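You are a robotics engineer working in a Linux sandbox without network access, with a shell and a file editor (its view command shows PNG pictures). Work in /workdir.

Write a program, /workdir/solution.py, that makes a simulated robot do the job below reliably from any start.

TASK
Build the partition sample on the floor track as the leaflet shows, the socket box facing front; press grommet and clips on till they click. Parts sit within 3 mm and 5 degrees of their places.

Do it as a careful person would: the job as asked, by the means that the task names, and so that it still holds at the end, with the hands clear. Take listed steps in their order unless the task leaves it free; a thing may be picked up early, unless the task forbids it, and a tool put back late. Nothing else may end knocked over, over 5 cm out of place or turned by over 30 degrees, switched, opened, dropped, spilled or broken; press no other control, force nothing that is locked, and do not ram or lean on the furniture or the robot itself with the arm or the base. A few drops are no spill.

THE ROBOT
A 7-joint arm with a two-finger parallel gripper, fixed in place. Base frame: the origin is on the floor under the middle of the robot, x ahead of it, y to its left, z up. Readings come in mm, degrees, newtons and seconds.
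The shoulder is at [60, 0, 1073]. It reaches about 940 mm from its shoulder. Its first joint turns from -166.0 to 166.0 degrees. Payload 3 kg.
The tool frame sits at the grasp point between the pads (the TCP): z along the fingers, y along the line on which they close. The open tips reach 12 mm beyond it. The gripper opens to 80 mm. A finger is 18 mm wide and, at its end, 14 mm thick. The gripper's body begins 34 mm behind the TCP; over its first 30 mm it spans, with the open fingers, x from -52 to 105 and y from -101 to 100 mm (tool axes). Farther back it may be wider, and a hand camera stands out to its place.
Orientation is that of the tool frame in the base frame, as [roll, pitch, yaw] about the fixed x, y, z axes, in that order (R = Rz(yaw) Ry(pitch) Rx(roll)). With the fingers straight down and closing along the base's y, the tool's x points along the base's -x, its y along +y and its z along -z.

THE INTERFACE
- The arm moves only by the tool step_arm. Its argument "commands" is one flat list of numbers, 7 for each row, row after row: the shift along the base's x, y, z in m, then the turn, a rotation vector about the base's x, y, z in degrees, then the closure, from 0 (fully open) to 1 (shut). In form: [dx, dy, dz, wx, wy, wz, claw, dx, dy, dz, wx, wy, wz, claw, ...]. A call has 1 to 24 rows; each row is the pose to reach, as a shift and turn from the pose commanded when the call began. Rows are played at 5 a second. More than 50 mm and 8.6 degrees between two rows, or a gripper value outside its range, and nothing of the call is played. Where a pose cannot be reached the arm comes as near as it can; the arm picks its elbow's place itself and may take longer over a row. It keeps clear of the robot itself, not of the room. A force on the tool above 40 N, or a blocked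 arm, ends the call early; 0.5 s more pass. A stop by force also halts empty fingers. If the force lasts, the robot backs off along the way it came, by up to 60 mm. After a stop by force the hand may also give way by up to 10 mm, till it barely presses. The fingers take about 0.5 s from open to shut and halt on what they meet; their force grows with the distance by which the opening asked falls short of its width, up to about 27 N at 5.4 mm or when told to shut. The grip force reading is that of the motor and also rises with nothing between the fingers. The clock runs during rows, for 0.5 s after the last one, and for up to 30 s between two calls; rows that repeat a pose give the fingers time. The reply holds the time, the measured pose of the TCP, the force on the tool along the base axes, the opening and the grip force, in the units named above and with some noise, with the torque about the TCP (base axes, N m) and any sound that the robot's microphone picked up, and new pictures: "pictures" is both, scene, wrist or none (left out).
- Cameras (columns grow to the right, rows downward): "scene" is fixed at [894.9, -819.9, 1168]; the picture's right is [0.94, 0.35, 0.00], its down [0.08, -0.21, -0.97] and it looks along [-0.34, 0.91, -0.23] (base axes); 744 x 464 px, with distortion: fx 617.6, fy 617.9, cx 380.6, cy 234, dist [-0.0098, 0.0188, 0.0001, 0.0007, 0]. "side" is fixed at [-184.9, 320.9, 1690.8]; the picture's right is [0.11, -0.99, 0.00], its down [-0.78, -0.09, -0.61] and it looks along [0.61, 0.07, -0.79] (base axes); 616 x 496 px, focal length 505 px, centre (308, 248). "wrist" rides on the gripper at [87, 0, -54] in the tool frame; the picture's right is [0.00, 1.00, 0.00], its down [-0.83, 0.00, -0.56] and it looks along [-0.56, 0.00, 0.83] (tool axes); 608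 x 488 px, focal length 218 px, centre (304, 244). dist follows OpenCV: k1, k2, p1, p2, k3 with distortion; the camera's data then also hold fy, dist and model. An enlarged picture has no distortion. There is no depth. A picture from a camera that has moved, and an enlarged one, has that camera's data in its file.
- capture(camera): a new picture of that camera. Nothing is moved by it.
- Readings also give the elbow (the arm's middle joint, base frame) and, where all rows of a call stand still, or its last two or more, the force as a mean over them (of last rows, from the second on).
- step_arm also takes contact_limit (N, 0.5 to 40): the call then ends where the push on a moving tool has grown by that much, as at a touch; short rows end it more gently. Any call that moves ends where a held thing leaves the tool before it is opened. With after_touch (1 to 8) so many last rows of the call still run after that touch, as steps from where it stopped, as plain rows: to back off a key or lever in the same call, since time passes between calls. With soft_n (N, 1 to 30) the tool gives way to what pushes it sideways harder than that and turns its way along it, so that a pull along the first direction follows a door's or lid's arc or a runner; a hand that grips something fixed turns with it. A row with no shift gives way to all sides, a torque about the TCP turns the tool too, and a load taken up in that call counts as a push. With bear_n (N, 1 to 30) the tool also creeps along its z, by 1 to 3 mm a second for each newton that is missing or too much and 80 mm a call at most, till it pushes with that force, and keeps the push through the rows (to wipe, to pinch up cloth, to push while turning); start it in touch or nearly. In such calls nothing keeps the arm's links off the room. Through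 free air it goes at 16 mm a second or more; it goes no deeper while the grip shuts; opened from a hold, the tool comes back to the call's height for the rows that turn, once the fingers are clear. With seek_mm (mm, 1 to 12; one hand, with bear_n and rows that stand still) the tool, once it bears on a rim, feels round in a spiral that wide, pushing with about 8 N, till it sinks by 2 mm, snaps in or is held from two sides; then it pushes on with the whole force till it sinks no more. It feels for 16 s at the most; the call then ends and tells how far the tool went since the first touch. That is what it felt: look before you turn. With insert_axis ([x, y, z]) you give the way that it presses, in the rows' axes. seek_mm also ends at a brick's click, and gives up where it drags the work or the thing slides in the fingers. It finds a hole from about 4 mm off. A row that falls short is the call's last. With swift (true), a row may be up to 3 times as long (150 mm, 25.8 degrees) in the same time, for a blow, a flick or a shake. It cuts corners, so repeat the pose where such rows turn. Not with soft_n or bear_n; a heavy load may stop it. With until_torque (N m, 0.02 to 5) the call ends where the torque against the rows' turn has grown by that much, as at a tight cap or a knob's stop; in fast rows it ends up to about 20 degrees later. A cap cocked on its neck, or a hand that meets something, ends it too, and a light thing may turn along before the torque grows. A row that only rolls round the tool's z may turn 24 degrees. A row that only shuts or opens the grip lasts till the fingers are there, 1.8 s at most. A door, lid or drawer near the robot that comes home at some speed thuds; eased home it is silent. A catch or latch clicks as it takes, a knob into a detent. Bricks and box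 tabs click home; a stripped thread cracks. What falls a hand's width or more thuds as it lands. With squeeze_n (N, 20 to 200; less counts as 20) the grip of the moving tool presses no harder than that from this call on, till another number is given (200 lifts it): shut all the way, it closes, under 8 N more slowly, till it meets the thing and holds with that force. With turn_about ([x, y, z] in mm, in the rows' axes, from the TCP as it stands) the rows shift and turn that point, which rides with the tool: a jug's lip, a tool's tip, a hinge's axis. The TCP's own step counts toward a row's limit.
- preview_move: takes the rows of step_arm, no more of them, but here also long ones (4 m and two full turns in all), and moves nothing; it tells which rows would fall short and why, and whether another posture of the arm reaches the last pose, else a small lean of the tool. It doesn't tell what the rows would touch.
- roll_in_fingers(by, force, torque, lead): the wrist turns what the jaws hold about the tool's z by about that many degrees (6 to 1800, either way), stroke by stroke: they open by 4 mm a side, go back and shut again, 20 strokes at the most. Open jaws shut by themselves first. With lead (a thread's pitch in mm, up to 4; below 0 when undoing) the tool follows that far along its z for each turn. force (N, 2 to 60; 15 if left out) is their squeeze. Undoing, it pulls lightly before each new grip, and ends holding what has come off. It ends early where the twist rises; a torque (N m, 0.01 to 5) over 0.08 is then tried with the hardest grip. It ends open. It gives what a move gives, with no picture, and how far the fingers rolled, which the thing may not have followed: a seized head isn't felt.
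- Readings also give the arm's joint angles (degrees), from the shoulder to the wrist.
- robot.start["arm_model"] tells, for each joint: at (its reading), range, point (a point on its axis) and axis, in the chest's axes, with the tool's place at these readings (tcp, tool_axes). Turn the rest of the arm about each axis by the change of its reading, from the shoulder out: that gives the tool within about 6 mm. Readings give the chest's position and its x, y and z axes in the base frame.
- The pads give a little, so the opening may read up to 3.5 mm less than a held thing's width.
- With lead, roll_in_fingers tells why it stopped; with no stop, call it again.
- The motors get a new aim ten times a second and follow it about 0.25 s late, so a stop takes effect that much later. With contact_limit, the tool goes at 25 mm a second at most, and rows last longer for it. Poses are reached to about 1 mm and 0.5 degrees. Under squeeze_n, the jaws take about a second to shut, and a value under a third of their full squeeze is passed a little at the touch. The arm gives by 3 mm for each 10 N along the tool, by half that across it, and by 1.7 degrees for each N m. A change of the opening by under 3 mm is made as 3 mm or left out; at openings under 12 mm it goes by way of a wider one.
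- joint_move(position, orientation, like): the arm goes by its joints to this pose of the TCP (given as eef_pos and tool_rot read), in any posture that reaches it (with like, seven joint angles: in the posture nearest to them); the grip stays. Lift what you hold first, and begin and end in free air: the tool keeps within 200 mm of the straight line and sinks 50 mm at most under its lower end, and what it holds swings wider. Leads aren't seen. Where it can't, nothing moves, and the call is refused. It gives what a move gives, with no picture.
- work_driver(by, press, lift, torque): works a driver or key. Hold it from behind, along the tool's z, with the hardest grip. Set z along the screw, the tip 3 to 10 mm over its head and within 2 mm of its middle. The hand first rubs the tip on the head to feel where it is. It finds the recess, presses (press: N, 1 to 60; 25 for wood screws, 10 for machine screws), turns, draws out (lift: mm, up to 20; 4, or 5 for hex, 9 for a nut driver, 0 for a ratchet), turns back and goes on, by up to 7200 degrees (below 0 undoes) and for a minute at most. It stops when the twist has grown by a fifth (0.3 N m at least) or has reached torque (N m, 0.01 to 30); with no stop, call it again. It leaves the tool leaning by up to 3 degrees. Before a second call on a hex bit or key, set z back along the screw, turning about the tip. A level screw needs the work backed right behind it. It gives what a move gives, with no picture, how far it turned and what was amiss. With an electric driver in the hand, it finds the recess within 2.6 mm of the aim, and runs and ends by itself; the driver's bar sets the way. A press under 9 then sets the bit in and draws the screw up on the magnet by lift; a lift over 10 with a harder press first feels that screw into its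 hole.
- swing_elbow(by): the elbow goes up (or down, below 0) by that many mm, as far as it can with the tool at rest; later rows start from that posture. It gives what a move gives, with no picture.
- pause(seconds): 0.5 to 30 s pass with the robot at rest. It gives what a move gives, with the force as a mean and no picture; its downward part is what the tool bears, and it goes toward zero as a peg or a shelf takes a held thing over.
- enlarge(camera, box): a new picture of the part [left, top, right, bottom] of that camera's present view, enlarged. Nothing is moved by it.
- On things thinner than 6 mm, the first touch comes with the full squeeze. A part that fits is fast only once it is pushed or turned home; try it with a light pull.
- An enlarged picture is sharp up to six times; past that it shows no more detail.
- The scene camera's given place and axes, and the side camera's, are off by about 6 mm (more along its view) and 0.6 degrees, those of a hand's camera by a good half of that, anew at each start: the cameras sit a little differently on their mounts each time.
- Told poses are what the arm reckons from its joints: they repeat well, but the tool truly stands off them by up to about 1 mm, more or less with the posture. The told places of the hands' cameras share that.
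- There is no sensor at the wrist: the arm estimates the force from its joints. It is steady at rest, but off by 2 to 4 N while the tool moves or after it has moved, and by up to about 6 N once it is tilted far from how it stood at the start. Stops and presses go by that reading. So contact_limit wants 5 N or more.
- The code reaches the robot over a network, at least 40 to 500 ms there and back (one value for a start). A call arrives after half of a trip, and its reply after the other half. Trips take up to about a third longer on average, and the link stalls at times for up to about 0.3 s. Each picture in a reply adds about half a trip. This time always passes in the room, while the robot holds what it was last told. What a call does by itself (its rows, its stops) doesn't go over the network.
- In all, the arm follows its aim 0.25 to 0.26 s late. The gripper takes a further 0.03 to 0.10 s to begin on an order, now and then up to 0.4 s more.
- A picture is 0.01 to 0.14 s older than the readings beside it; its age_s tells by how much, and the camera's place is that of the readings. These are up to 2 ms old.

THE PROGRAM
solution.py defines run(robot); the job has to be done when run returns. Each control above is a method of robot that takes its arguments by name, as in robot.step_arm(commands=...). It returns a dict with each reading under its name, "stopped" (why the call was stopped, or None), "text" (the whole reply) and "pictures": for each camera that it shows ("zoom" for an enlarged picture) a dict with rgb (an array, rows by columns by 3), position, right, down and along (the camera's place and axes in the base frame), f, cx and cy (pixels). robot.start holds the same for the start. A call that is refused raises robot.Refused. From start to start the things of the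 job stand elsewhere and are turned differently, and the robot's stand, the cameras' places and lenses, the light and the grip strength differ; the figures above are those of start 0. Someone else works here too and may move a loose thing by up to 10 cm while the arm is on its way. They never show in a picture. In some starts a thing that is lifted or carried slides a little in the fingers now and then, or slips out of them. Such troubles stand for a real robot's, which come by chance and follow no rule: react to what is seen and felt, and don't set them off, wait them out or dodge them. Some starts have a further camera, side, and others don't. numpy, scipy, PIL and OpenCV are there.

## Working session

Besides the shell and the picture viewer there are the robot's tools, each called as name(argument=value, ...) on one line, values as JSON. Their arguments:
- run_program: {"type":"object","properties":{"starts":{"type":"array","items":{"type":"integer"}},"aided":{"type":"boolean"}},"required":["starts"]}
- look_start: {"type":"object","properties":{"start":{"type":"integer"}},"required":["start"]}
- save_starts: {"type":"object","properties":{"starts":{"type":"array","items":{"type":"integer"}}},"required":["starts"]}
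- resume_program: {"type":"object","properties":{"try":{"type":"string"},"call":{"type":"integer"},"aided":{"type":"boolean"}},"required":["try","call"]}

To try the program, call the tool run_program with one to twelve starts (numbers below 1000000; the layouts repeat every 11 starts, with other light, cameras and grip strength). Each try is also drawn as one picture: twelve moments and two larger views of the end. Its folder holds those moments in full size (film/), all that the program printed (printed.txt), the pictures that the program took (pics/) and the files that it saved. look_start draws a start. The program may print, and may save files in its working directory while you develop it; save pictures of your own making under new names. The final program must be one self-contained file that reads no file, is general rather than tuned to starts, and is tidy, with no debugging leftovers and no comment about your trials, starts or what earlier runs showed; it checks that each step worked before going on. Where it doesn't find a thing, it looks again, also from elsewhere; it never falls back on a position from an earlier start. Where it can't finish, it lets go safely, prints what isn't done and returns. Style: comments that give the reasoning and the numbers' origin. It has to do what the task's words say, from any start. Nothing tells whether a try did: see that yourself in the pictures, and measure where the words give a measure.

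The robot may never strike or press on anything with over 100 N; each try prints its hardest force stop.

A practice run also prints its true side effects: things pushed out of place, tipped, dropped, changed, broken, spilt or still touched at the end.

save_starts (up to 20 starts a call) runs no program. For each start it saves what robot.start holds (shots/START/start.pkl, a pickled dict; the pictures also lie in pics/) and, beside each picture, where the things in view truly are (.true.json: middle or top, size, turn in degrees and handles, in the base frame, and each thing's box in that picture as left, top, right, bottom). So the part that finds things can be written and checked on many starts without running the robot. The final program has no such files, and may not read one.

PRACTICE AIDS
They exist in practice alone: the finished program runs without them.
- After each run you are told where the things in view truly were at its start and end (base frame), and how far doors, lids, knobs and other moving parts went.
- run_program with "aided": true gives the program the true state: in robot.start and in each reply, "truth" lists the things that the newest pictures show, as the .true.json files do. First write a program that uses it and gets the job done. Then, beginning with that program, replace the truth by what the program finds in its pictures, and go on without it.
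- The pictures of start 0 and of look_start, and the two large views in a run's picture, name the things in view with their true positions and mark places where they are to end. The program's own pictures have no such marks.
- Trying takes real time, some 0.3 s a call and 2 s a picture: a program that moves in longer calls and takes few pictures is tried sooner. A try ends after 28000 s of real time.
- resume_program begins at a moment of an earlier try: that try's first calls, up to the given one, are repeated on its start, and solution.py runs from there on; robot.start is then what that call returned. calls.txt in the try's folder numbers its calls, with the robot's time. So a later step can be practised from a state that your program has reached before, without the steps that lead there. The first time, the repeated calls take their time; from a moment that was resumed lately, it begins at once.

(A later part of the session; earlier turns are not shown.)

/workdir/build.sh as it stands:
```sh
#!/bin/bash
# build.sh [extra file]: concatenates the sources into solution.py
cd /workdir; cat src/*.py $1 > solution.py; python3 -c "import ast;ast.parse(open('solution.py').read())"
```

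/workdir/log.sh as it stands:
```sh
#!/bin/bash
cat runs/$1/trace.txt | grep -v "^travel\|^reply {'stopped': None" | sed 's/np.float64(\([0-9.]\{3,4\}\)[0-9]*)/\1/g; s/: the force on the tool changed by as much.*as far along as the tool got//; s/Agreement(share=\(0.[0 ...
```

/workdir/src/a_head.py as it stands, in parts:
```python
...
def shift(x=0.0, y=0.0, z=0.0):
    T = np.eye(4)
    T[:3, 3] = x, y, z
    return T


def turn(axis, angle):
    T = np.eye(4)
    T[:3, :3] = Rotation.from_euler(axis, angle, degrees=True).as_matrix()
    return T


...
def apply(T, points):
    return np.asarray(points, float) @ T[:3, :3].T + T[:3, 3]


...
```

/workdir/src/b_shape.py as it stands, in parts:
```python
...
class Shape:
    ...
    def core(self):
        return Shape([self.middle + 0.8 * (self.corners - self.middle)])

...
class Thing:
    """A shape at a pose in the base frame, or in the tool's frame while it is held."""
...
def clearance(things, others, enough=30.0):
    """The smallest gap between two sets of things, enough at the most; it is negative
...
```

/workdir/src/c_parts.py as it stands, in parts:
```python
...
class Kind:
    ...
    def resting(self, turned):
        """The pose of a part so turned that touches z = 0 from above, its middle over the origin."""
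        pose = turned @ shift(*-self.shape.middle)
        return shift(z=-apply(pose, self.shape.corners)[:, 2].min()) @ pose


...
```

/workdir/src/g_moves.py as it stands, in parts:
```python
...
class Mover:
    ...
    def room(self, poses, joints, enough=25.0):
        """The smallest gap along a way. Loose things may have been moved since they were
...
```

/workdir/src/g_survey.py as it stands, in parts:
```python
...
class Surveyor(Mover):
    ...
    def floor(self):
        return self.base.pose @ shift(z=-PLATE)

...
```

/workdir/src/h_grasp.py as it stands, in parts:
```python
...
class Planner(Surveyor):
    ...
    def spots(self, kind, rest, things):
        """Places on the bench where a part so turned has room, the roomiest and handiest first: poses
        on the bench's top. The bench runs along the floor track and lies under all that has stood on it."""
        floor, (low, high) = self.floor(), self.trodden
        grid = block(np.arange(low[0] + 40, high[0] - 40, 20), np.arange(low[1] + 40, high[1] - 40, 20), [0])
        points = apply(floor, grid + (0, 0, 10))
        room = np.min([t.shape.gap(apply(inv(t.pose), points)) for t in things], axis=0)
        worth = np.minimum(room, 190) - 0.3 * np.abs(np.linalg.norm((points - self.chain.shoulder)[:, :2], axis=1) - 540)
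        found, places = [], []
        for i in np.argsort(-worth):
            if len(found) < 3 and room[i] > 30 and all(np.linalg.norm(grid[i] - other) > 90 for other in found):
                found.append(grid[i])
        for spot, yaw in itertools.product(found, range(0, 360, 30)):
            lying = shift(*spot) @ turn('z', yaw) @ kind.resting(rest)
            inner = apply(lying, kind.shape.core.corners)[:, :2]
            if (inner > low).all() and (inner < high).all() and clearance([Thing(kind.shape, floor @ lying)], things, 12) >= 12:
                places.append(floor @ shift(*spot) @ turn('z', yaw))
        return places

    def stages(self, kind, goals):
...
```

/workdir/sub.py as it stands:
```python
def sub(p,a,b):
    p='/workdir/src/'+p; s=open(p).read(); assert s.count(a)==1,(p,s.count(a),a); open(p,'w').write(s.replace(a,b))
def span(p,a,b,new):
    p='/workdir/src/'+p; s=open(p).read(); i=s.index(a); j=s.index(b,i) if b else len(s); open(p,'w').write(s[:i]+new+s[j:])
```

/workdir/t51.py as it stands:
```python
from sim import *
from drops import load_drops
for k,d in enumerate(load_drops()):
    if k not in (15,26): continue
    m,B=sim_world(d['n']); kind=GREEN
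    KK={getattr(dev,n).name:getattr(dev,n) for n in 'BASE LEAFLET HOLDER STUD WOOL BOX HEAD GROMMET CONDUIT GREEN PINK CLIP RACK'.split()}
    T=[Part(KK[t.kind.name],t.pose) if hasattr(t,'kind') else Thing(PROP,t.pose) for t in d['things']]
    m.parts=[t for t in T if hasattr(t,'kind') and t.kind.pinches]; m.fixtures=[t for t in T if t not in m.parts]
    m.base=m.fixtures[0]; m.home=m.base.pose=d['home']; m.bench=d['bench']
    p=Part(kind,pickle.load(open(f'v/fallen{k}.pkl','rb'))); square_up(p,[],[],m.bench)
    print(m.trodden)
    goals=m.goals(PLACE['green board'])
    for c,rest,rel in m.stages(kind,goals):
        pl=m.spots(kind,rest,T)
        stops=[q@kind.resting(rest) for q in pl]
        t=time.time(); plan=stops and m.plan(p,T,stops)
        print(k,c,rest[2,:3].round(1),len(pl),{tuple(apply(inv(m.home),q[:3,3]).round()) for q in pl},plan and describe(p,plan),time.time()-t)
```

View /workdir/runs/035_start0/film.png

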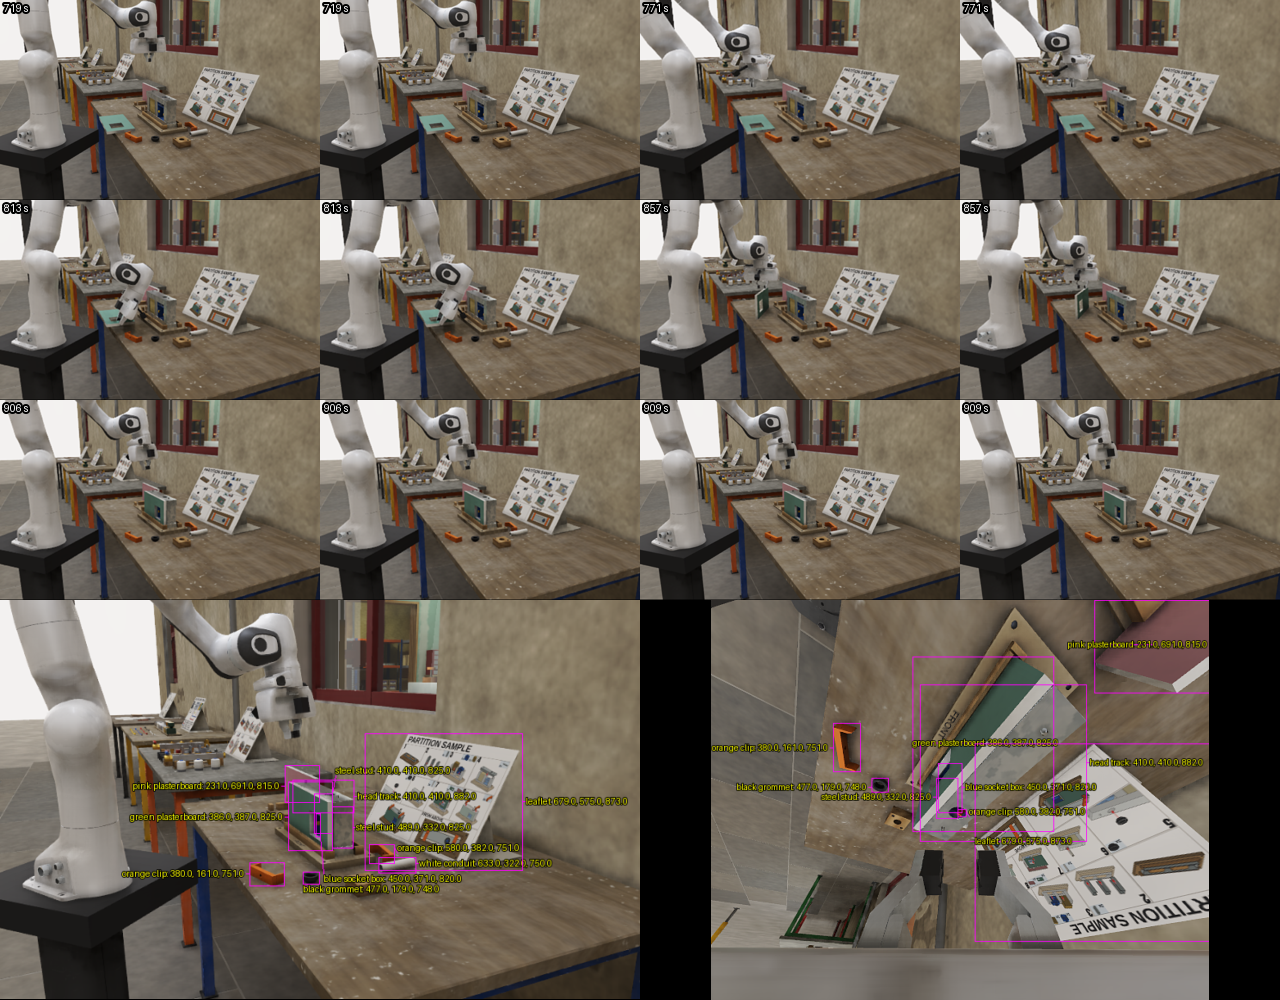

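```bash
cd /workdir && python3 - <<'E'
from sub import *
span('h_grasp.py',"        found, places = [], []\n","        return places\n",'''        turns = [turn('z', yaw) for yaw in range(0, 360, 30)]
        tried, found, places = [], [], []
        for i in np.argsort(-worth):
            if len(found) == 4:
                break
            if room[i] < 30 or not (stands_off(grid[i], found, 90) and stands_off(grid[i], tried, 30)):
                continue
            tried.append(grid[i])
            fitting = [floor @ place for place in shift(*grid[i]) @ turns if fits(place @ kind.resting(rest))]
            found += [grid[i]] * bool(fitting)
            places += fitting
''')
sub('h_grasp.py',"""        floor, (low, high) = self.floor(), self.trodden
""","""        floor, (low, high) = self.floor(), self.trodden

        def fits(pose):
            inner = apply(pose, kind.shape.core.corners)[:, :2]
            return (inner > low).all() and (inner < high).all() and clearance([Thing(kind.shape, floor @ pose)], things, 12) >= 12

        def stands_off(spot, others, way):
            return all(np.linalg.norm(spot - other) > way for other in others)

""")
E
cat sub.py; sed -n '/def spots/,/def stages/p' src/h_grasp.py; python3 t51.py
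```

```text
def sub(p,a,b):
    p='/workdir/src/'+p; s=open(p).read(); assert s.count(a)==1,(p,s.count(a),a); open(p,'w').write(s.replace(a,b))
def span(p,a,b,new):
    p='/workdir/src/'+p; s=open(p).read(); i=s.index(a); j=s.index(b,i) if b else len(s); open(p,'w').write(s[:i]+new+s[j:])
    def spots(self, kind, rest, things):
        """Places on the bench where a part so turned has room, the roomiest and handiest first: poses
        on the bench's top. The bench runs along the floor track and lies under all that has stood on it."""
        floor, (low, high) = self.floor(), self.trodden

        def fits(pose):
            inner = apply(pose, kind.shape.core.corners)[:, :2]
            return (inner > low).all() and (inner < high).all() and clearance([Thing(kind.shape, floor @ pose)], things, 12) >= 12

        def stands_off(spot, others, way):
            return all(np.linalg.norm(spot - other) > way for other in others)

        grid = block(np.arange(low[0] + 40, high[0] - 40, 20), np.arange(low[1] + 40, high[1] - 40, 20), [0])
        points = apply(floor, grid + (0, 0, 10))
        room = np.min([t.shape.gap(apply(inv(t.pose), points)) for t in things], axis=0)
        worth = np.minimum(room, 190) - 0.3 * np.abs(np.linalg.norm((points - self.chain.shoulder)[:, :2], axis=1) - 540)
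        turns = [turn('z', yaw) for yaw in range(0, 360, 30)]
        tried, found, places = [], [], []
        for i in np.argsort(-worth):
            if len(found) == 4:
                break
            if room[i] < 30 or not (stands_off(grid[i], found, 90) and stands_off(grid[i], tried, 30)):
                continue
            tried.append(grid[i])
            fitting = [floor @ place for place in shift(*grid[i]) @ turns if fits(place @ kind.resting(rest))]
            found += [grid[i]] * bool(fitting)
            places += fitting
        return places

    def stages(self, kind, goals):
(array([-516.16, -217.7 ]), array([460.12, 371.95]))
15 1 [0. 0. 1.] 12 {(np.float64(-356.0), np.float64(-178.0), np.float64(-18.0)), (np.float64(284.0), np.float64(-158.0), np.float64(-18.0)), (np.float64(-196.0), np.float64(-178.0), np.float64(-18.0)), (np.float64(-276.0), np.float64(-118.0), np.float64(-18.0))} None 1.3394887447357178
15 2 [ 0. -1.  0.] 8 {(np.float64(-336.0), np.float64(282.0), np.float64(-18.0)), (np.float64(-436.0), np.float64(242.0), np.float64(-18.0)), (np.float64(324.0), np.float64(102.0), np.float64(-18.0)), (np.float64(-316.0), np.float64(-138.0), np.float64(-18.0))} None 0.06518292427062988
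15 2 [0. 1. 0.] 8 {(np.float64(-336.0), np.float64(282.0), np.float64(-18.0)), (np.float64(-436.0), np.float64(242.0), np.float64(-18.0)), (np.float64(324.0), np.float64(102.0), np.float64(-18.0)), (np.float64(-316.0), np.float64(-138.0), np.float64(-18.0))} cost 29.6 w 41 d 10 at [110.5   9.5  59.2] tilt 10/5 camz -0.16 r 526 1.1289525032043457
(array([-415.  , -240.12]), array([499.48, 394.35]))
26 1 [0. 0. 1.] 8 {(np.float64(25.0), np.float64(-200.0), np.float64(-18.0)), (np.float64(-275.0), np.float64(-200.0), np.float64(-18.0)), (np.float64(-175.0), np.float64(-200.0), np.float64(-18.0)), (np.float64(-75.0), np.float64(-200.0), np.float64(-18.0))} None 3.620488166809082
26 2 [ 0. -1.  0.] 8 {(np.float64(-35.0), np.float64(-160.0), np.float64(-18.0)), (np.float64(-135.0), np.float64(-160.0), np.float64(-18.0)), (np.float64(-275.0), np.float64(-160.0), np.float64(-18.0)), (np.float64(445.0), np.float64(140.0), np.float64(-18.0))} None 0.06915903091430664
26 2 [0. 1. 0.] 8 {(np.float64(-35.0), np.float64(-160.0), np.float64(-18.0)), (np.float64(-135.0), np.float64(-160.0), np.float64(-18.0)), (np.float64(-275.0), np.float64(-160.0), np.float64(-18.0)), (np.float64(445.0), np.float64(140.0), np.float64(-18.0))} cost 28.3 w 41 d 10 at [110.5   8.7  64.7] tilt 6/0 camz -0.09 r 621 0.7524712085723877
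```

```bash
cd /workdir && python3 - <<'E'
from sub import *
sub('h_grasp.py',"""            if len(found) == 4:
                break
            if room[i] < 30 or not (stands_off(grid[i], found, 90) and stands_off(grid[i], tried, 30)):
                continue
            tried.append(grid[i])
            fitting = [floor @ place for place in shift(*grid[i]) @ turns if fits(place @ kind.resting(rest))]
            found += [grid[i]] * bool(fitting)
            places += fitting
""","""            if len(found) < 3 and room[i] > 30 and stands_off(grid[i], found, 90) and stands_off(grid[i], tried, 30):
                fitting = [floor @ place for place in shift(*grid[i]) @ turns if fits(place @ kind.resting(rest))]
                (found if fitting else tried).append(grid[i])
                places += fitting
""")
E
time python3 -u t35.py 2 15 26
```

```text
2 green board OK  [ -82. -215.  -12.] up [ 0. -1. -0.] 2 takes ['41.1', '3.1'] 11s []
15 green board OK  [-263.  -76.   12.] up [ 0.05  0.97 -0.24] 4 takes ['29.6', '28.8', '41.1', '2.4'] 20s ['there is no way to a pose']
26 green board OK  [-266.  -67.   19.] up [ 0.04  1.   -0.09] 3 takes ['28.5', '46.4', '2.4'] 20s []
real	0m56.828s
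user	1m3.044s
sys	0m0.275s
```

```bash
cd /workdir && python3 mkres.py 15
```

```text
try 016_start5 call 373
```

resume_program(try="016_start5", call=373, aided=true)

```text
start 5: the program ran to its end; ended at 1096 s after 197 calls; force stops 0; side effects: none; picture: runs/036_start5/film.png
truly, at the start (base frame, mm): steel stud middle [37.0, 671.0, 805.0], turned -46.0 degrees; steel stud middle [161.0, 581.0, 805.0], turned 130.0 degrees; steel stud middle [406.0, 714.0, 805.0], turned 47.0 degrees; wool slab middle [632.0, 119.0, 793.0], turned -66.0 degrees; blue socket box middle [800.0, 156.0, 782.0], turned 179.0 degrees; head track middle [307.0, 353.0, 757.0], turned 126.0 degrees; white conduit middle [668.0, 173.0, 793.0], turned -135.0 degrees; green plasterboard middle [257.0, 646.0, 815.0], turned -45.0 degrees; pink plasterboard middle [302.0, 691.0, 815.0], turned -45.0 degrees; black grommet middle [605.0, 221.0, 748.0], turned 1.0 degrees; orange clip middle [446.0, 163.0, 751.0], turned -138.0 degrees; orange clip middle [729.0, 35.0, 751.0], turned 140.0 degrees
truly, at the end (base frame, mm): steel stud middle [402.0, 489.0, 825.0], turned -44.0 degrees; steel stud middle [481.0, 411.0, 825.0], turned -45.0 degrees; steel stud middle [559.0, 332.0, 825.0], turned 135.0 degrees; wool slab middle [443.0, 450.0, 831.0], turned -45.0 degrees; blue socket box middle [519.0, 370.0, 820.0], turned -45.0 degrees; head track middle [274.0, 333.0, 757.0], turned 122.0 degrees; white conduit middle [662.0, 200.0, 811.0], turned -127.0 degrees; green plasterboard middle [457.0, 386.0, 825.0], turned -45.0 degrees; pink plasterboard middle [302.0, 691.0, 815.0], turned -45.0 degrees; black grommet middle [653.0, 237.0, 748.0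], turned 10.0 degrees; orange clip middle [446.0, 163.0, 751.0], turned -138.0 degrees; orange clip middle [729.0, 35.0, 751.0], turned 140.0 degrees; leaflet middle [733.0, 549.0, 873.0], turned -32.0 degrees
green board: there is no way to a pose
green board: the green board has slid too far in the fingers
green board: something near the green board has been moved
```

```bash
cd /workdir && ./log.sh 036_start5 200 | grep -v "^hunt\|^base\|^inspect"
```

```text
reply {'out of reach, approached as far as the arm can': 'row 1'}
fallen green board [(0.87, -1, 1, array([240., 542., 770.])), (0.87, -1, 1, array([240., 542., 770.])), (0.87, -1, 1, array([240., 542., 770.])), (0.19, -6, 20, array([278., 573., 832.])), (0.18, -8, 
examine green board 0.86 [-263.28 -76.47 11.8 ] up [ 0.05 0.97 -0.24] low 0.9 [5, 6]
found green board [240.49 541.43 769.91] -50.128599736221624 [ 0.05 0.97 -0.24]
===== green board
detour green board cost 29.7 41.0 9.5 [110.5 9.5 59.17]
confirm green board [-0.19 1.05 0.69 0.13 0.04 0.28] A(0.92 270/270) 0.93 7
confirm green board [ 0.14 -0.3 0.14 -0.07 -0.05 -0.22] A(0.84 211/211) 0.90 8
grip green board 41.0 40.4 20.5 [ 0. -1.2 -0.6] off [ 0.04 -0.19 0.18 -0.11 -0.1 -0.06]
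hold green board [ 0.3 0.17 -0.18 -0.06 -0.31 -0.07] 0.96 147 9 40.4 0 [0.95 0.95 0.95]
TROUBLE there is no way to a pose None
hold green board [-0.18 -0.14 0.32 -0.06 -0.03 -0.07] 0.95 148 10 40.4 2 [0.94 0.94 0.94]
hold green board [-0.17 -0.51 -0.12 -0.08 0.21 -0.03] 0.94 147 11 40.4 1 [0.94 0.94 0.94]
reply {'stopped': "stopped in row 4"}
===== green board
TROUBLE the green board has slid too far in the fingers None
hold green board [-1.19 -0.05 0.25 0.35 7.35 -0.2 ] 0.76 182 12 40.4 SLID 1 [0.35 0.67 0.67]
hold green board [ 0.71 0.57 0.31 0.33 -0.02 0.23] 0.81 182 13 40.4 1 [0.79 0.79 0.79]
set down [-0.27 1.61 0.34 0.05 -0.09 -0.6 ] None [ 0.3 -1.5 -0.5]
lies [-0.22 1.02 -0.09 0. -0.35 0.01]
confirm green board [ 0.01 0.08 0.01 0.02 -0.02 0.08] A(0.86 264/264) 0.88 15
===== green board
detour green board cost 28.6 41.0 9.5 [110.5 8.73 67.07]
confirm green board [-1.02 -0.64 -0.43 -0.31 0.14 -0.03] A(0.81 348/348) 0.81 16
confirm green board [ 0.31 0.98 -0.33 0.48 -0.17 -0.1 ] A(0.85 211/211) 0.90 17
grip green board 41.0 40.4 20.1 [-0.1 -0.8 -3.1] off [ 0.05 0.71 -0.43 0.21 0.05 -0.23]
hold green board [ 0.28 -0.74 -0.01 -0.17 -0.02 0.11] 0.89 177 18 40.4 0 [0.87 0.87 0.87]
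hold green board [-0.08 0.08 -0.37 0.05 0.19 -0.07] 0.89 139 19 40.4 2 [0.87 0.88 0.88]
set down [ 0.07 1.12 -0.51 -0.23 0.01 0.16] None [-1.3 -0.2 6.9]
lies [-0.71 0.36 2.3 0. 1.22 0. ]
confirm green board [ 0.2 0.81 -0.07 0.54 0.12 0.42] A(0.50 252/252) 0.56 21
detour green board cost 46.8 41.0 9.5 [110.5 12.53 51.54]
review green board A(0.29 195/195) 0.38031129553908943 [22]
TROUBLE something near the green board has been moved None
fallen green board [(0.78, 6, 0, array([156., 534., 766.])), (0.78, 6, 0, array([156., 534., 766.])), (0.78, 6, 0, array([156., 534., 766.]))]
examine green board 0.88 [-317.91 -141.17 7.72] up [-0.15 0.99 0. ] low 0.6 [27, 28]
found green board [156.11 534.26 765.91] 134.9758205204875 [-0.15 0.99 0. ]
===== green board
detour green board cost 47.7 41.0 9.5 [110.5 12.84 46.48]
confirm green board [ 0.29 0.35 1.22 0.08 -0.09 0.11] A(0.86 203/203) 0.88 29
confirm green board [-0.13 -0.3 0.06 0.04 0.1 -0.26] A(0.91 213/213) 0.94 30
grip green board 41.0 40.3 20.4 [1. 0.8 1.5] off [ 0.26 0.3 0.38 -0.32 0.12 -0.04]
hold green board [-0.18 0.15 0.55 0.18 -0.02 -0.23] 0.91 151 31 40.3 0 [0.9 0.9 0.9]
reply {'out of reach, approached as far as the arm can': 'row 1'}
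hold green board [-1.28 -0.87 -0.86 0.16 -0.1 -0.1 ] 0.94 159 32 40.3 1 [0.62 0.92 0.92]
set down [-0.33 0.57 1. 0.2 0.22 -0.05] None [ 1.2 1.8 -0.4]
lies [-0.43 0.07 0.35 -0. -0. 0. ]
confirm green board [-0. -0.03 0.26 -0.1 -0.06 0. ] A(0.90 224/224) 0.93 34
plan green board cost 2.4 12.5 12.0 [ 0. -0. 134.]
review green board A(0.39 125/125) 0.5327871933909342 [35]
confirm green board [ 0.35 0.05 0.25 0.03 -0.03 -0. ] A(0.97 125/125) 0.53 35
slide green board 71 71
confirm green board [ 0.12 -0.16 0.21 0.05 -0.09 -0.01] A(0.95 117/117) 0.56 36
grip green board 12.5 12.4 33.1 [ 0.4 -0.2 0.6] off [ 0.04 -0.02 -0.37 -0.12 -0.04 0.13]
hold green board [ 0.01 -0.28 -0.17 -0. -0.11 -0.07] 0.94 62 37 12.4 0 [0.93 0.93 0.93]
hold green board [ 0.01 -0.28 -0.49 -0. -0.08 -0.1 ] 0.89 60 38 12.4 1 [0.87 0.88 0.87]
down green board aim [0. 0.] height 12.8 None [-1.1 -1.2 -0.5] [ 0.2 -0.1 -0.03] 12.4 0
hold green board [-0. 0.41 -0.27 0. 0.24 -0.02] 0.94 62 39 12.4 1 [0.92 0.92 0.9 ]
heights 11.627664674774593 12.640270298675443 13.179710517810589
 green board [-0.04 0.04 0.78 0.04 -0.21 -0.25] A(0.94 125/125)
MEASURED green board [ 0.33 -0.05 0. ] 0.3212829012552377 A(0.87 656/793) [40, 41, 42]
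offset green board [ 0.33 -0.05 0. ] 0.3212829012552377
cpu 71.639470521
```

View /workdir/runs/036_start5/film.png

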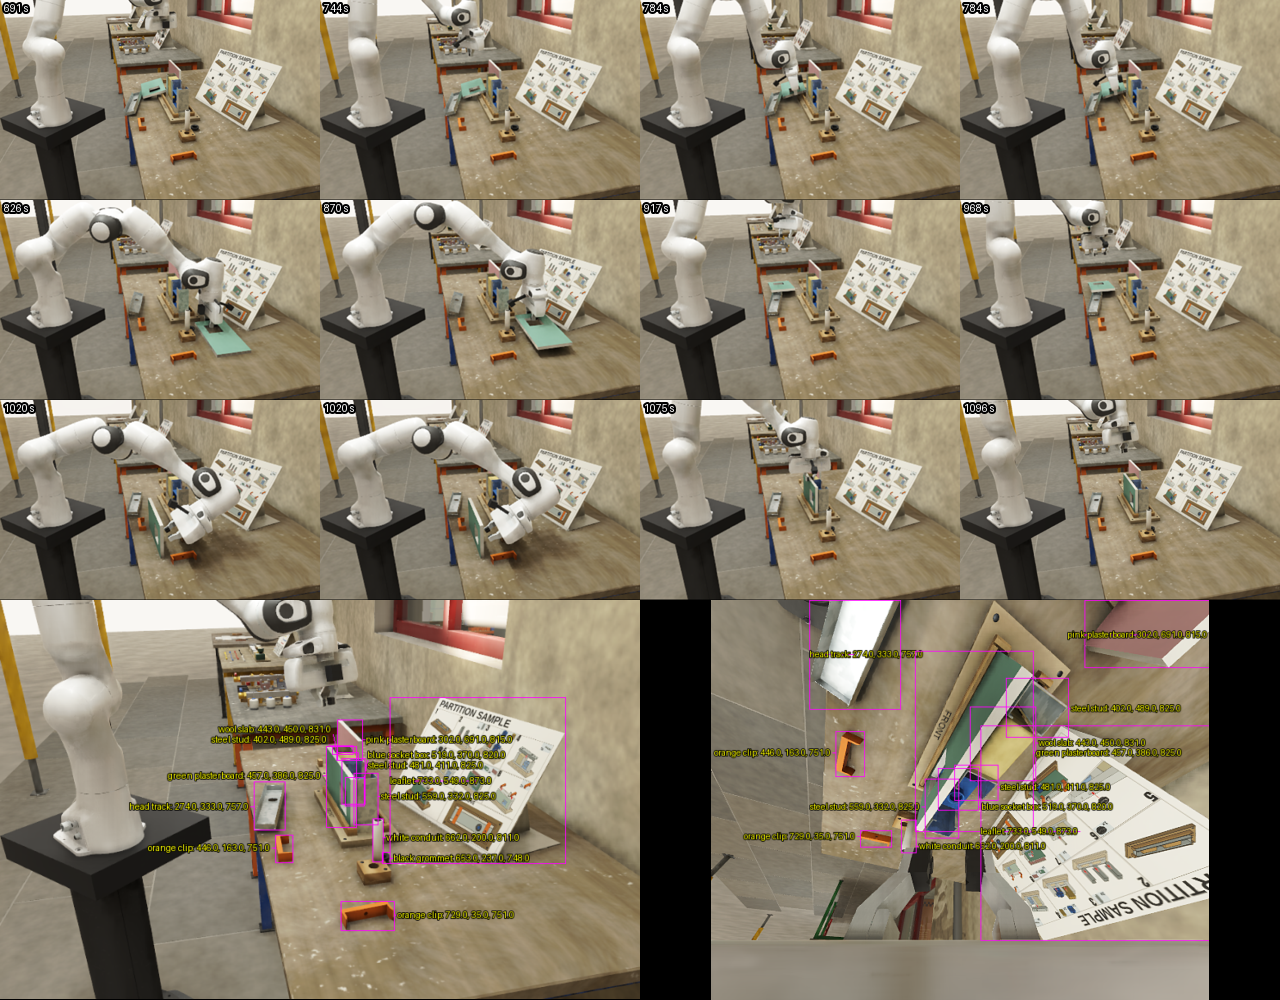

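```bash
cd /workdir && ./build.sh
```

```text
(no output)
```

run_program(starts=[85,86,87,88,89,90])

```text
start 85: the program ran to its end; ended at 977 s after 635 calls; force stops 0; side effects: none; picture: runs/037_start85/film.png
truly, at the start (base frame, mm): steel stud middle [61.0, 555.0, 805.0], turned 177.0 degrees; steel stud middle [104.0, 661.0, 805.0], turned -25.0 degrees; steel stud middle [296.0, 797.0, 805.0], turned -134.0 degrees; wool slab middle [676.0, 240.0, 793.0], turned 118.0 degrees; blue socket box middle [668.0, 411.0, 782.0], turned 139.0 degrees; head track middle [211.0, 455.0, 757.0], turned 161.0 degrees; white conduit middle [527.0, 315.0, 793.0], turned -135.0 degrees; green plasterboard middle [115.0, 787.0, 815.0], turned -45.0 degrees; pink plasterboard middle [160.0, 832.0, 815.0], turned -45.0 degrees; black grommet middle [430.0, 653.0, 748.0], turned -130.0 degrees; orange clip middle [525.0, 425.0, 751.0], turned -26.0 degrees; orange clip middle [575.0, 231.0, 751.0], turned 53.0 degrees
truly, at the end (base frame, mm): steel stud middle [340.0, 552.0, 825.0], turned -45.0 degrees; steel stud middle [262.0, 630.0, 825.0], turned -45.0 degrees; steel stud middle [418.0, 473.0, 825.0], turned 135.0 degrees; wool slab middle [301.0, 590.0, 831.0], turned 135.0 degrees; blue socket box middle [378.0, 512.0, 820.0], turned -45.0 degrees; head track middle [339.0, 552.0, 882.0], turned -45.0 degrees; white conduit middle [378.0, 512.0, 895.0], turned -112.0 degrees; green plasterboard middle [316.0, 528.0, 825.0], turned -45.0 degrees; pink plasterboard middle [362.0, 576.0, 825.0], turned -45.0 degrees; black grommet middle [379.0, 513.0, 893.0], turned -113.0 degrees; orange clip middle [269.0, 623.0,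 888.0], turned 135.0 degrees; orange clip middle [410.0, 481.0, 888.0], turned -45.0 degrees; leaflet middle [608.0, 734.0, 873.0], turned -38.0 degrees

start 86: the program ran to its end; ended at 1965 s after 955 calls; force stops 1, the hardest at 40 N; side effects: none; picture: runs/037_start86/film.png
truly, at the start (base frame, mm): steel stud middle [233.0, 828.0, 805.0], turned 120.0 degrees; steel stud middle [308.0, 647.0, 805.0], turned -48.0 degrees; steel stud middle [196.0, 466.0, 805.0], turned -137.0 degrees; wool slab middle [731.0, 226.0, 793.0], turned 21.0 degrees; blue socket box middle [627.0, 318.0, 782.0], turned 41.0 degrees; head track middle [309.0, 286.0, 757.0], turned 126.0 degrees; white conduit middle [527.0, 244.0, 793.0], turned -135.0 degrees; green plasterboard middle [115.0, 716.0, 815.0], turned -45.0 degrees; pink plasterboard middle [160.0, 762.0, 815.0], turned -45.0 degrees; black grommet middle [413.0, 576.0, 748.0], turned -142.0 degrees; orange clip middle [478.0, 288.0, 751.0], turned 110.0 degrees; orange clip middle [504.0, 154.0, 751.0], turned 103.0 degrees
truly, at the end (base frame, mm): steel stud middle [418.0, 403.0, 825.0], turned 135.0 degrees; steel stud middle [340.0, 481.0, 825.0], turned -45.0 degrees; steel stud middle [261.0, 559.0, 825.0], turned -45.0 degrees; wool slab middle [301.0, 518.0, 831.0], turned 135.0 degrees; blue socket box middle [380.0, 442.0, 820.0], turned -45.0 degrees; head track middle [340.0, 481.0, 882.0], turned -45.0 degrees; white conduit middle [380.0, 441.0, 895.0], turned -25.0 degrees; green plasterboard middle [315.0, 458.0, 825.0], turned -45.0 degrees; pink plasterboard middle [363.0, 505.0, 825.0], turned -45.0 degrees; black grommet middle [379.0, 442.0, 893.0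], turned -96.0 degrees; orange clip middle [269.0, 552.0, 888.0], turned 136.0 degrees; orange clip middle [411.0, 410.0, 888.0], turned 135.0 degrees; leaflet middle [571.0, 684.0, 873.0], turned -61.0 degrees
left stud: the stud did not come away
grommet: the grommet is not where it was
left clip: the arm was stopped on its way
left clip: the arm was stopped on its way
left clip: the arm was stopped on its way
left clip: the arm was stopped on its way

start 87: the program ran to its end; ended at 1179 s after 665 calls; force stops 0; side effects: none; picture: runs/037_start87/film.png
truly, at the start (base frame, mm): steel stud middle [81.0, 590.0, 805.0], turned -111.0 degrees; steel stud middle [222.0, 531.0, 805.0], turned -47.0 degrees; steel stud middle [48.0, 749.0, 805.0], turned -152.0 degrees; wool slab middle [590.0, 451.0, 793.0], turned 66.0 degrees; blue socket box middle [646.0, 365.0, 782.0], turned 10.0 degrees; head track middle [205.0, 435.0, 757.0], turned -49.0 degrees; white conduit middle [527.0, 315.0, 793.0], turned -135.0 degrees; green plasterboard middle [115.0, 787.0, 815.0], turned -45.0 degrees; pink plasterboard middle [160.0, 832.0, 815.0], turned -45.0 degrees; black grommet middle [422.0, 645.0, 748.0], turned -85.0 degrees; orange clip middle [384.0, 298.0, 751.0], turned 144.0 degrees; orange clip middle [593.0, 201.0, 751.0], turned -107.0 degrees
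truly, at the end (base frame, mm): steel stud middle [339.0, 552.0, 825.0], turned -45.0 degrees; steel stud middle [418.0, 473.0, 825.0], turned 135.0 degrees; steel stud middle [261.0, 630.0, 825.0], turned -45.0 degrees; wool slab middle [300.0, 590.0, 831.0], turned 135.0 degrees; blue socket box middle [378.0, 512.0, 820.0], turned -45.0 degrees; head track middle [339.0, 552.0, 882.0], turned -45.0 degrees; white conduit middle [379.0, 513.0, 895.0], turned 141.0 degrees; green plasterboard middle [315.0, 528.0, 825.0], turned -45.0 degrees; pink plasterboard middle [363.0, 575.0, 825.0], turned -45.0 degrees; black grommet middle [378.0, 512.0, 893.0], turned -48.0 degrees; orange clip middle [410.0, 481.0, 888.0], turned -45.0 degrees; orange clip middle [268.0, 622.0, 888.0], turned -45.0 degrees; leaflet middle [638.0, 713.0, 873.0], turned -34.0 degrees

start 88: the program ran to its end; ended at 1189 s after 703 calls; force stops 0; side effects: none; picture: runs/037_start88/film.png
truly, at the start (base frame, mm): steel stud middle [417.0, 690.0, 805.0], turned 171.0 degrees; steel stud middle [304.0, 725.0, 805.0], turned -120.0 degrees; steel stud middle [109.0, 526.0, 805.0], turned -143.0 degrees; wool slab middle [785.0, 283.0, 793.0], turned -178.0 degrees; blue socket box middle [700.0, 51.0, 782.0], turned 100.0 degrees; head track middle [248.0, 383.0, 757.0], turned -51.0 degrees; white conduit middle [598.0, 173.0, 793.0], turned -135.0 degrees; green plasterboard middle [186.0, 646.0, 815.0], turned -45.0 degrees; pink plasterboard middle [231.0, 691.0, 815.0], turned -45.0 degrees; black grommet middle [476.0, 179.0, 748.0], turned 158.0 degrees; orange clip middle [380.0, 161.0, 751.0], turned -118.0 degrees; orange clip middle [580.0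, 382.0, 751.0], turned 36.0 degrees
truly, at the end (base frame, mm): steel stud middle [489.0, 332.0, 825.0], turned 135.0 degrees; steel stud middle [332.0, 489.0, 825.0], turned -45.0 degrees; steel stud middle [410.0, 411.0, 825.0], turned -45.0 degrees; wool slab middle [371.0, 449.0, 831.0], turned -45.0 degrees; blue socket box middle [450.0, 372.0, 820.0], turned -45.0 degrees; head track middle [410.0, 411.0, 882.0], turned -45.0 degrees; white conduit middle [449.0, 372.0, 895.0], turned 95.0 degrees; green plasterboard middle [386.0, 387.0, 825.0], turned -45.0 degrees; pink plasterboard middle [433.0, 434.0, 825.0], turned -45.0 degrees; black grommet middle [450.0, 372.0, 893.0], turned -154.0 degrees; orange clip middle [481.0, 340.0, 888.0], turned -45.0 degrees; orange clip middle [339.0, 482.0, 888.0], turned 135.0 degrees; leaflet middle [679.0, 575.0, 873.0], turned -41.0 degrees
middle stud: the stud did not come away

start 89: the program ran to its end; ended at 1478 s after 844 calls; force stops 0; side effects: none; picture: runs/037_start89/film.png
truly, at the start (base frame, mm): steel stud middle [178.0, 718.0, 805.0], turned 51.0 degrees; steel stud middle [-43.0, 335.0, 805.0], turned 140.0 degrees; steel stud middle [-165.0, 360.0, 805.0], turned 151.0 degrees; wool slab middle [496.0, 398.0, 793.0], turned 157.0 degrees; blue socket box middle [636.0, 641.0, 782.0], turned 130.0 degrees; head track middle [174.0, 387.0, 757.0], turned -7.0 degrees; white conduit middle [550.0, 495.0, 793.0], turned -90.0 degrees; green plasterboard middle [-75.0, 538.0, 815.0], turned 0.0 degrees; pink plasterboard middle [-75.0, 602.0, 815.0], turned 0.0 degrees; black grommet middle [484.0, 503.0, 748.0], turned -71.0 degrees; orange clip middle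 [431.0, 682.0, 751.0], turned -115.0 degrees; orange clip middle [366.0, 379.0, 751.0], turned 138.0 degrees
truly, at the end (base frame, mm): steel stud middle [139.0, 531.0, 825.0], turned 0.0 degrees; steel stud middle [251.0, 530.0, 825.0], turned 0.0 degrees; steel stud middle [361.0, 530.0, 825.0], turned -180.0 degrees; wool slab middle [196.0, 530.0, 831.0], turned 180.0 degrees; blue socket box middle [305.0, 530.0, 820.0], turned 0.0 degrees; head track middle [250.0, 531.0, 882.0], turned 0.0 degrees; white conduit middle [305.0, 530.0, 895.0], turned 155.0 degrees; green plasterboard middle [250.0, 497.0, 825.0], turned 0.0 degrees; pink plasterboard middle [250.0, 563.0, 825.0], turned 0.0 degrees; black grommet middle [306.0, 530.0, 893.0], turned -19.0 degrees; orange clip middle [350.0, 530.0, 888.0], turned 0.0 degrees; orange clip middle [150.0, 531.0, 888.0], turned 0.0 degrees; leaflet middle [224.0, 876.0, 873.0], turned 0.0 degrees
middle stud: the stud did not come away
socket box: the box did not come away

start 90: the program ran to its end; ended at 1179 s after 704 calls; force stops 0; side effects: none; picture: runs/037_start90/film.png
truly, at the start (base frame, mm): steel stud middle [696.0, -361.0, 805.0], turned -143.0 degrees; steel stud middle [659.0, -46.0, 805.0], turned -177.0 degrees; steel stud middle [938.0, -216.0, 805.0], turned -103.0 degrees; wool slab middle [436.0, -560.0, 793.0], turned 157.0 degrees; blue socket box middle [484.0, -656.0, 782.0], turned 90.0 degrees; head track middle [468.0, -193.0, 757.0], turned 29.0 degrees; white conduit middle [315.0, -527.0, 793.0], turned 135.0 degrees; green plasterboard middle [787.0, -115.0, 815.0], turned -135.0 degrees; pink plasterboard middle [832.0, -161.0, 815.0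], turned -135.0 degrees; black grommet middle [388.0, -620.0, 748.0], turned 155.0 degrees; orange clip middle [215.0, -467.0, 751.0], turned 138.0 degrees; orange clip middle [255.0, -623.0, 751.0], turned -85.0 degrees
truly, at the end (base frame, mm): steel stud middle [551.0, -340.0, 825.0], turned -135.0 degrees; steel stud middle [630.0, -261.0, 825.0], turned -135.0 degrees; steel stud middle [473.0, -418.0, 825.0], turned 45.0 degrees; wool slab middle [590.0, -302.0, 831.0], turned -135.0 degrees; blue socket box middle [512.0, -379.0, 820.0], turned -136.0 degrees; head track middle [552.0, -339.0, 882.0], turned -135.0 degrees; white conduit middle [513.0, -379.0, 895.0], turned 26.0 degrees; green plasterboard middle [528.0, -316.0, 825.0], turned -135.0 degrees; pink plasterboard middle [576.0, -363.0, 825.0], turned -135.0 degrees; black grommet middle [512.0, -379.0, 893.0], turned 44.0 degrees; orange clip middle [481.0, -410.0, 888.0], turned -135.0 degrees; orange clip middle [622.0, -269.0, 888.0], turned 45.0 degrees; leaflet middle [792.0, -535.0, 873.0], turned -148.0 degrees
socket box: the box is not where it was
```

```bash
cd /workdir; ls runs/037_start86; ./log.sh 037_start86 220 | grep -v "^hunt\|^base\|^inspect" | sed -n '/===== left clip/,$p' | head -90
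```

```text
calls.txt
film
film.png
pics
printed.txt
solution.py
states.pkl
steps.pkl
trace.txt
views.pkl
===== left clip
detour clip cost 2.0 11.0 16.0 [-8.49 -1.5 25.5 ]
confirm clip [ 0.24 -0.24 0.06 0.09 -0.01 0.06] A(0.94 149/149) 0.95 105
confirm clip [-0.06 -0.42 -0.19 -0.13 0.27 -0.05] A(0.97 156/156) 0.98 106
grip clip 11.0 10.8 30.0 [1.3 1.4 0.7] off [ 0.22 -0.07 0.01 0.13 -0.02 -0.01]
hold clip [ 0.06 0.11 -0.35 0.01 -0.04 0.07] 0.98 128 107 10.8 0 [0.97 0.97 0.97]
reply {'stopped': 'stopped in row 8: the held thing left the tool; the commanded pose is now the measured one', 'stopped in row 8': 'the held thing left the tool; the commanded pose is now the measured one'}
TROUBLE the arm was stopped on its way stopped in row 8: the held thing left the tool; the commanded pose is now the measured one
fallen clip [(0.8, 6, 0, array([512., 158., 751.]))]
examine clip 0.97 [ 351.16 -105.9 -7.26] up [-1. 0. 0.] low -0.3 [112, 113]
found clip [512.21 158.02 751.23] 177.16012140017705 [-1. 0. 0.]
===== left clip
detour clip cost 2.5 11.0 16.0 [ -8.45 -20.59 25.5 ]
confirm clip [ 0.18 0.03 0.55 0.02 0.09 -0.24] A(0.95 172/172) 0.80 114
confirm clip [-0.28 -0.28 0.01 -0. 0.2 0.26] A(0.96 164/164) 0.73 115
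grip clip 11.0 10.5 30.1 [ 1.1 0.9 -0.2] off [-0.72 0.48 0.03 0.2 -0.36 0.06]
hold clip [-0.04 -0.79 -0.21 0.01 0.02 -0.23] 0.97 111 116 10.5 0 [0.96 0.96 0.96]
reply {'stopped': 'stopped in row 9: the held thing left the tool; the commanded pose is now the measured one', 'heard': 'thud', 'stopped in row 9': 'the held thing left the tool; the commanded pose is now the measured o
TROUBLE the arm was stopped on its way stopped in row 9: the held thing left the tool; the commanded pose is now the measured one
fallen clip [(0.84, 1, 0, array([470., 270., 752.]))]
examine clip 0.95 [242.43 -56.06 -6.99] up [-1. 0. 0.] low 0.0 [121, 122]
found clip [470.57 270.14 751.5 ] 179.60553266467917 [-1. 0. 0.]
===== left clip
detour clip cost 2.0 11.0 16.0 [-7.76 2.43 25.5 ]
confirm clip [ 0.12 -0.01 -0.11 0.06 -0.03 0.13] A(0.94 152/152) 0.94 123
confirm clip [-0.3 -0.21 0.14 -0.08 0.3 -0.15] A(0.97 158/158) 0.98 124
grip clip 11.0 10.8 29.7 [ 0.8 0.1 -1. ] off [-0.03 0.21 0.15 0.11 0.02 0.15]
hold clip [ 0.02 0.04 -0.15 0.01 -0.01 -0.06] 0.97 128 125 10.8 0 [0.97 0.97 0.97]
reply {'stopped': 'stopped in row 8: the held thing left the tool; the commanded pose is now the measured one', 'heard': 'thud', 'stopped in row 8': 'the held thing left the tool; the commanded pose is now the measured o
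TROUBLE the arm was stopped on its way stopped in row 8: the held thing left the tool; the commanded pose is now the measured one
fallen clip [(0.84, 6, 0, array([745., 366., 752.]))]
examine clip 0.93 [368.85 205.52 -6.98] up [-1. -0. -0.] low -0.1 [130, 131]
found clip [744.94 365.71 751.36] 176.79922154579836 [-1. -0. -0.]
===== left clip
detour clip cost 15.6 4.2 9.5 [-18.02 -42.5 10.96]
confirm clip [ 0.38 0.1 0.44 -0.27 0.39 -0.52] A(0.95 217/217) 0.96 132
confirm clip [-0.35 0.45 -0.11 -0.2 -0.21 0.31] A(0.95 195/195) 0.70 133
grip clip 4.2 3.0 30.2 [ 3.5 0.3 -0.7] off [ 0.38 -0.39 0.19 -0.36 -0.01 -0.03]
hold clip [-0.25 0.06 -0.43 -0.04 -0.23 0.1 ] 0.93 168 134 3.0 0 [0.93 0.93 0.92]
reply {'out of reach, approached as far as the arm can': 'row 1'}
hold clip [-1.97 -0.44 2.76 -0.02 1.08 0.6 ] 0.92 163 135 3.0 2 [0.87 0.87 0.88]
set down [-0.24 0.18 0.44 0.08 -0.28 0.17] None [ 1.5 1.3 -0.2]
lies [-5.44 0.21 -0.21 -0. 0. 1.41]
confirm clip [ 0.03 -0.16 0.07 -0.69 -0.06 -0.03] A(0.92 125/125) 0.95 137
plan left clip cost 2.6 22.0 12.0 [-0. -0. 30.98]
reply {'out of reach, approached as far as the arm can': 'row 1'}
confirm clip [ 0.29 -0.68 -0.04 0.41 -0.04 -0. ] A(0.94 164/164) 0.95 138
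confirm clip [-0.04 0.01 0.16 0.12 0.06 0.06] A(0.94 163/163) 0.97 139
grip clip 22.0 21.5 18.6 [ 0.7 1. -1. ] off [-0.09 0.13 -0.24 0.23 -0.17 -0.44]
hold clip [ 0.36 -0.6 -0.34 -0.02 -0.07 0.21] 0.95 132 140 21.5 2 [0.94 0.94 0.94]
reply {'stopped': 'stopped in row 20: the held thing left the tool; the commanded pose is now the measured one', 'heard': 'thud', 'stopped in row 20': 'the held thing left the tool; the commanded pose is now the measured
TROUBLE the arm was stopped on its way stopped in row 20: the held thing left the tool; the commanded pose is now the measured one
fallen clip [(0.87, 6, 0, array([ 75., 560., 752.])), (0.87, 6, 0, array([ 75., 560., 752.])), (0.87, 6, 0, array([ 75., 560., 752.])), (0.87, 6, 0, array([ 75., 560., 752.]))]
examine clip 0.95 [-242.12 -130.5 -7.15] up [ 1. -0. 0.] low -0.1 [145, 146]
found clip [ 75.31 560.16 751.44] 10.920537488499457 [ 1. -0. 0.]
===== left clip
detour clip cost 2.7 11.0 16.0 [-8.53 -7.87 25.5 ]
confirm clip [0.05 0.01 0.31 0.11 0.04 0.01] A(0.90 186/186) 0.75 147
confirm clip [-0.31 -0.31 0.12 -0.11 0.21 0.04] A(0.97 162/162) 0.68 148
grip clip 11.0 10.5 30.4 [ 1.4 0.5 -0.7] off [ 0.32 -0.4 -0.49 -0.14 0.25 0.01]
hold clip [-0.28 -0.81 -0.1 -0.01 -0.11 -0.04] 0.98 113 149 10.5 0 [0.97 0.97 0.97]
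reply {'out of reach, approached as far as the arm can': 'row 1'}
hold clip [ 0.28 0.84 0.26 0.02 0.24 -0.02] 0.97 107 150 10.5 0 [0.96 0.96 0.71]
set down [-0.45 0.6 -0.02 -0.06 0.16 0.39] None [ 2.1 0.1 -0.5]
lies [ 0.01 2.48 -0.07 -0.43 0. -0. ]
confirm clip [-0.15 -0.07 -0.01 -0.01 0.08 -0.11] A(0.96 162/162) 0.96 152
detour clip cost 16.5 4.2 7.0 [-19.54 -42.5 11.82]
confirm clip [ 0.35 0.18 -0.13 -0.28 0.35 -0.37] A(0.96 218/218) 0.97 153
confirm clip [-0.54 0.11 0.04 -0.06 -0.15 0.27] A(0.95 209/209) 0.73 154
grip clip 4.2 3.0 30.4 [ 4. -0.9 -1.7] off [-0.37 0.05 -0.03 0.41 0. -0.18]
hold clip [-0.53 -0.51 0.29 -0.09 0.33 0.47] 0.92 187 155 3.0 0 [0.91 0.91 0.91]
reply {'out of reach, approached as far as the arm can': 'row 1'}
hold clip [-0.26 0.86 0.27 -0.04 -0.45 0.02] 0.93 187 156 3.0 0 [0.92 0.92 0.85]
set down [ 0.39 0.55 -0.41 0.17 0.11 0.31] None [2.3 0.4 0.2]
lies [ 0.52 1.07 -0.11 -0. -0. 1.21]
confirm clip [ 0.11 0.01 -0.07 -0. -0.27 0.03] A(0.83 188/188) 0.90 158
plan left clip cost 2.7 22.0 12.0 [-0. -0. 30.98]
confirm clip [ 0.31 -0.77 -0.12 -0.05 0.26 -0. ] A(0.96 162/162) 0.97 159
confirm clip [-0.36 0.33 0.6 0.05 -0.02 -0. ] A(0.94 163/163) 0.96 160
grip clip 22.0 21.5 17.8 [ 2.9 0.1 -1.2] off [-0.15 -0.05 0.25 -0.19 0.24 0.07]
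hold clip [ 0.05 -0.03 -0.21 0.01 0.12 -0.08] 0.93 128 161 21.5 0 [0.93 0.93 0.93]
reply {'out of reach, approached as far as the arm can': 'row 1'}
hold clip [ 0.05 -0.63 -0.06 0. -0.25 0.02] 0.96 131 163 21.5 0 [0.95 0.95 0.95]
down left clip aim [-0.18 0.61] height 3.9 None [ 2.1 0.1 -1.9] [0.05 0.14 0.22] 21.5 1
hold clip [ 0.25 -0.18 -0.14 0. 0.09 0.04] 0.95 134 164 21.5 0 [0.94 0.94 0.94]
heights 3.8887498743886795 4.144542622146792 4.40025776865447
 clip [ 0.62 -0.88 -2.51 0.38 -0.1 0.8 ] A(0.93 163/163)
press left clip over home 1.91 [ 2. -1.3 -0.9] None 1
press left clip over home 1.31 [ 1.4 -0.5 2.5] None 1
press left clip over home 1.31 [ 1.1 -1.3 6. ] None 1
```

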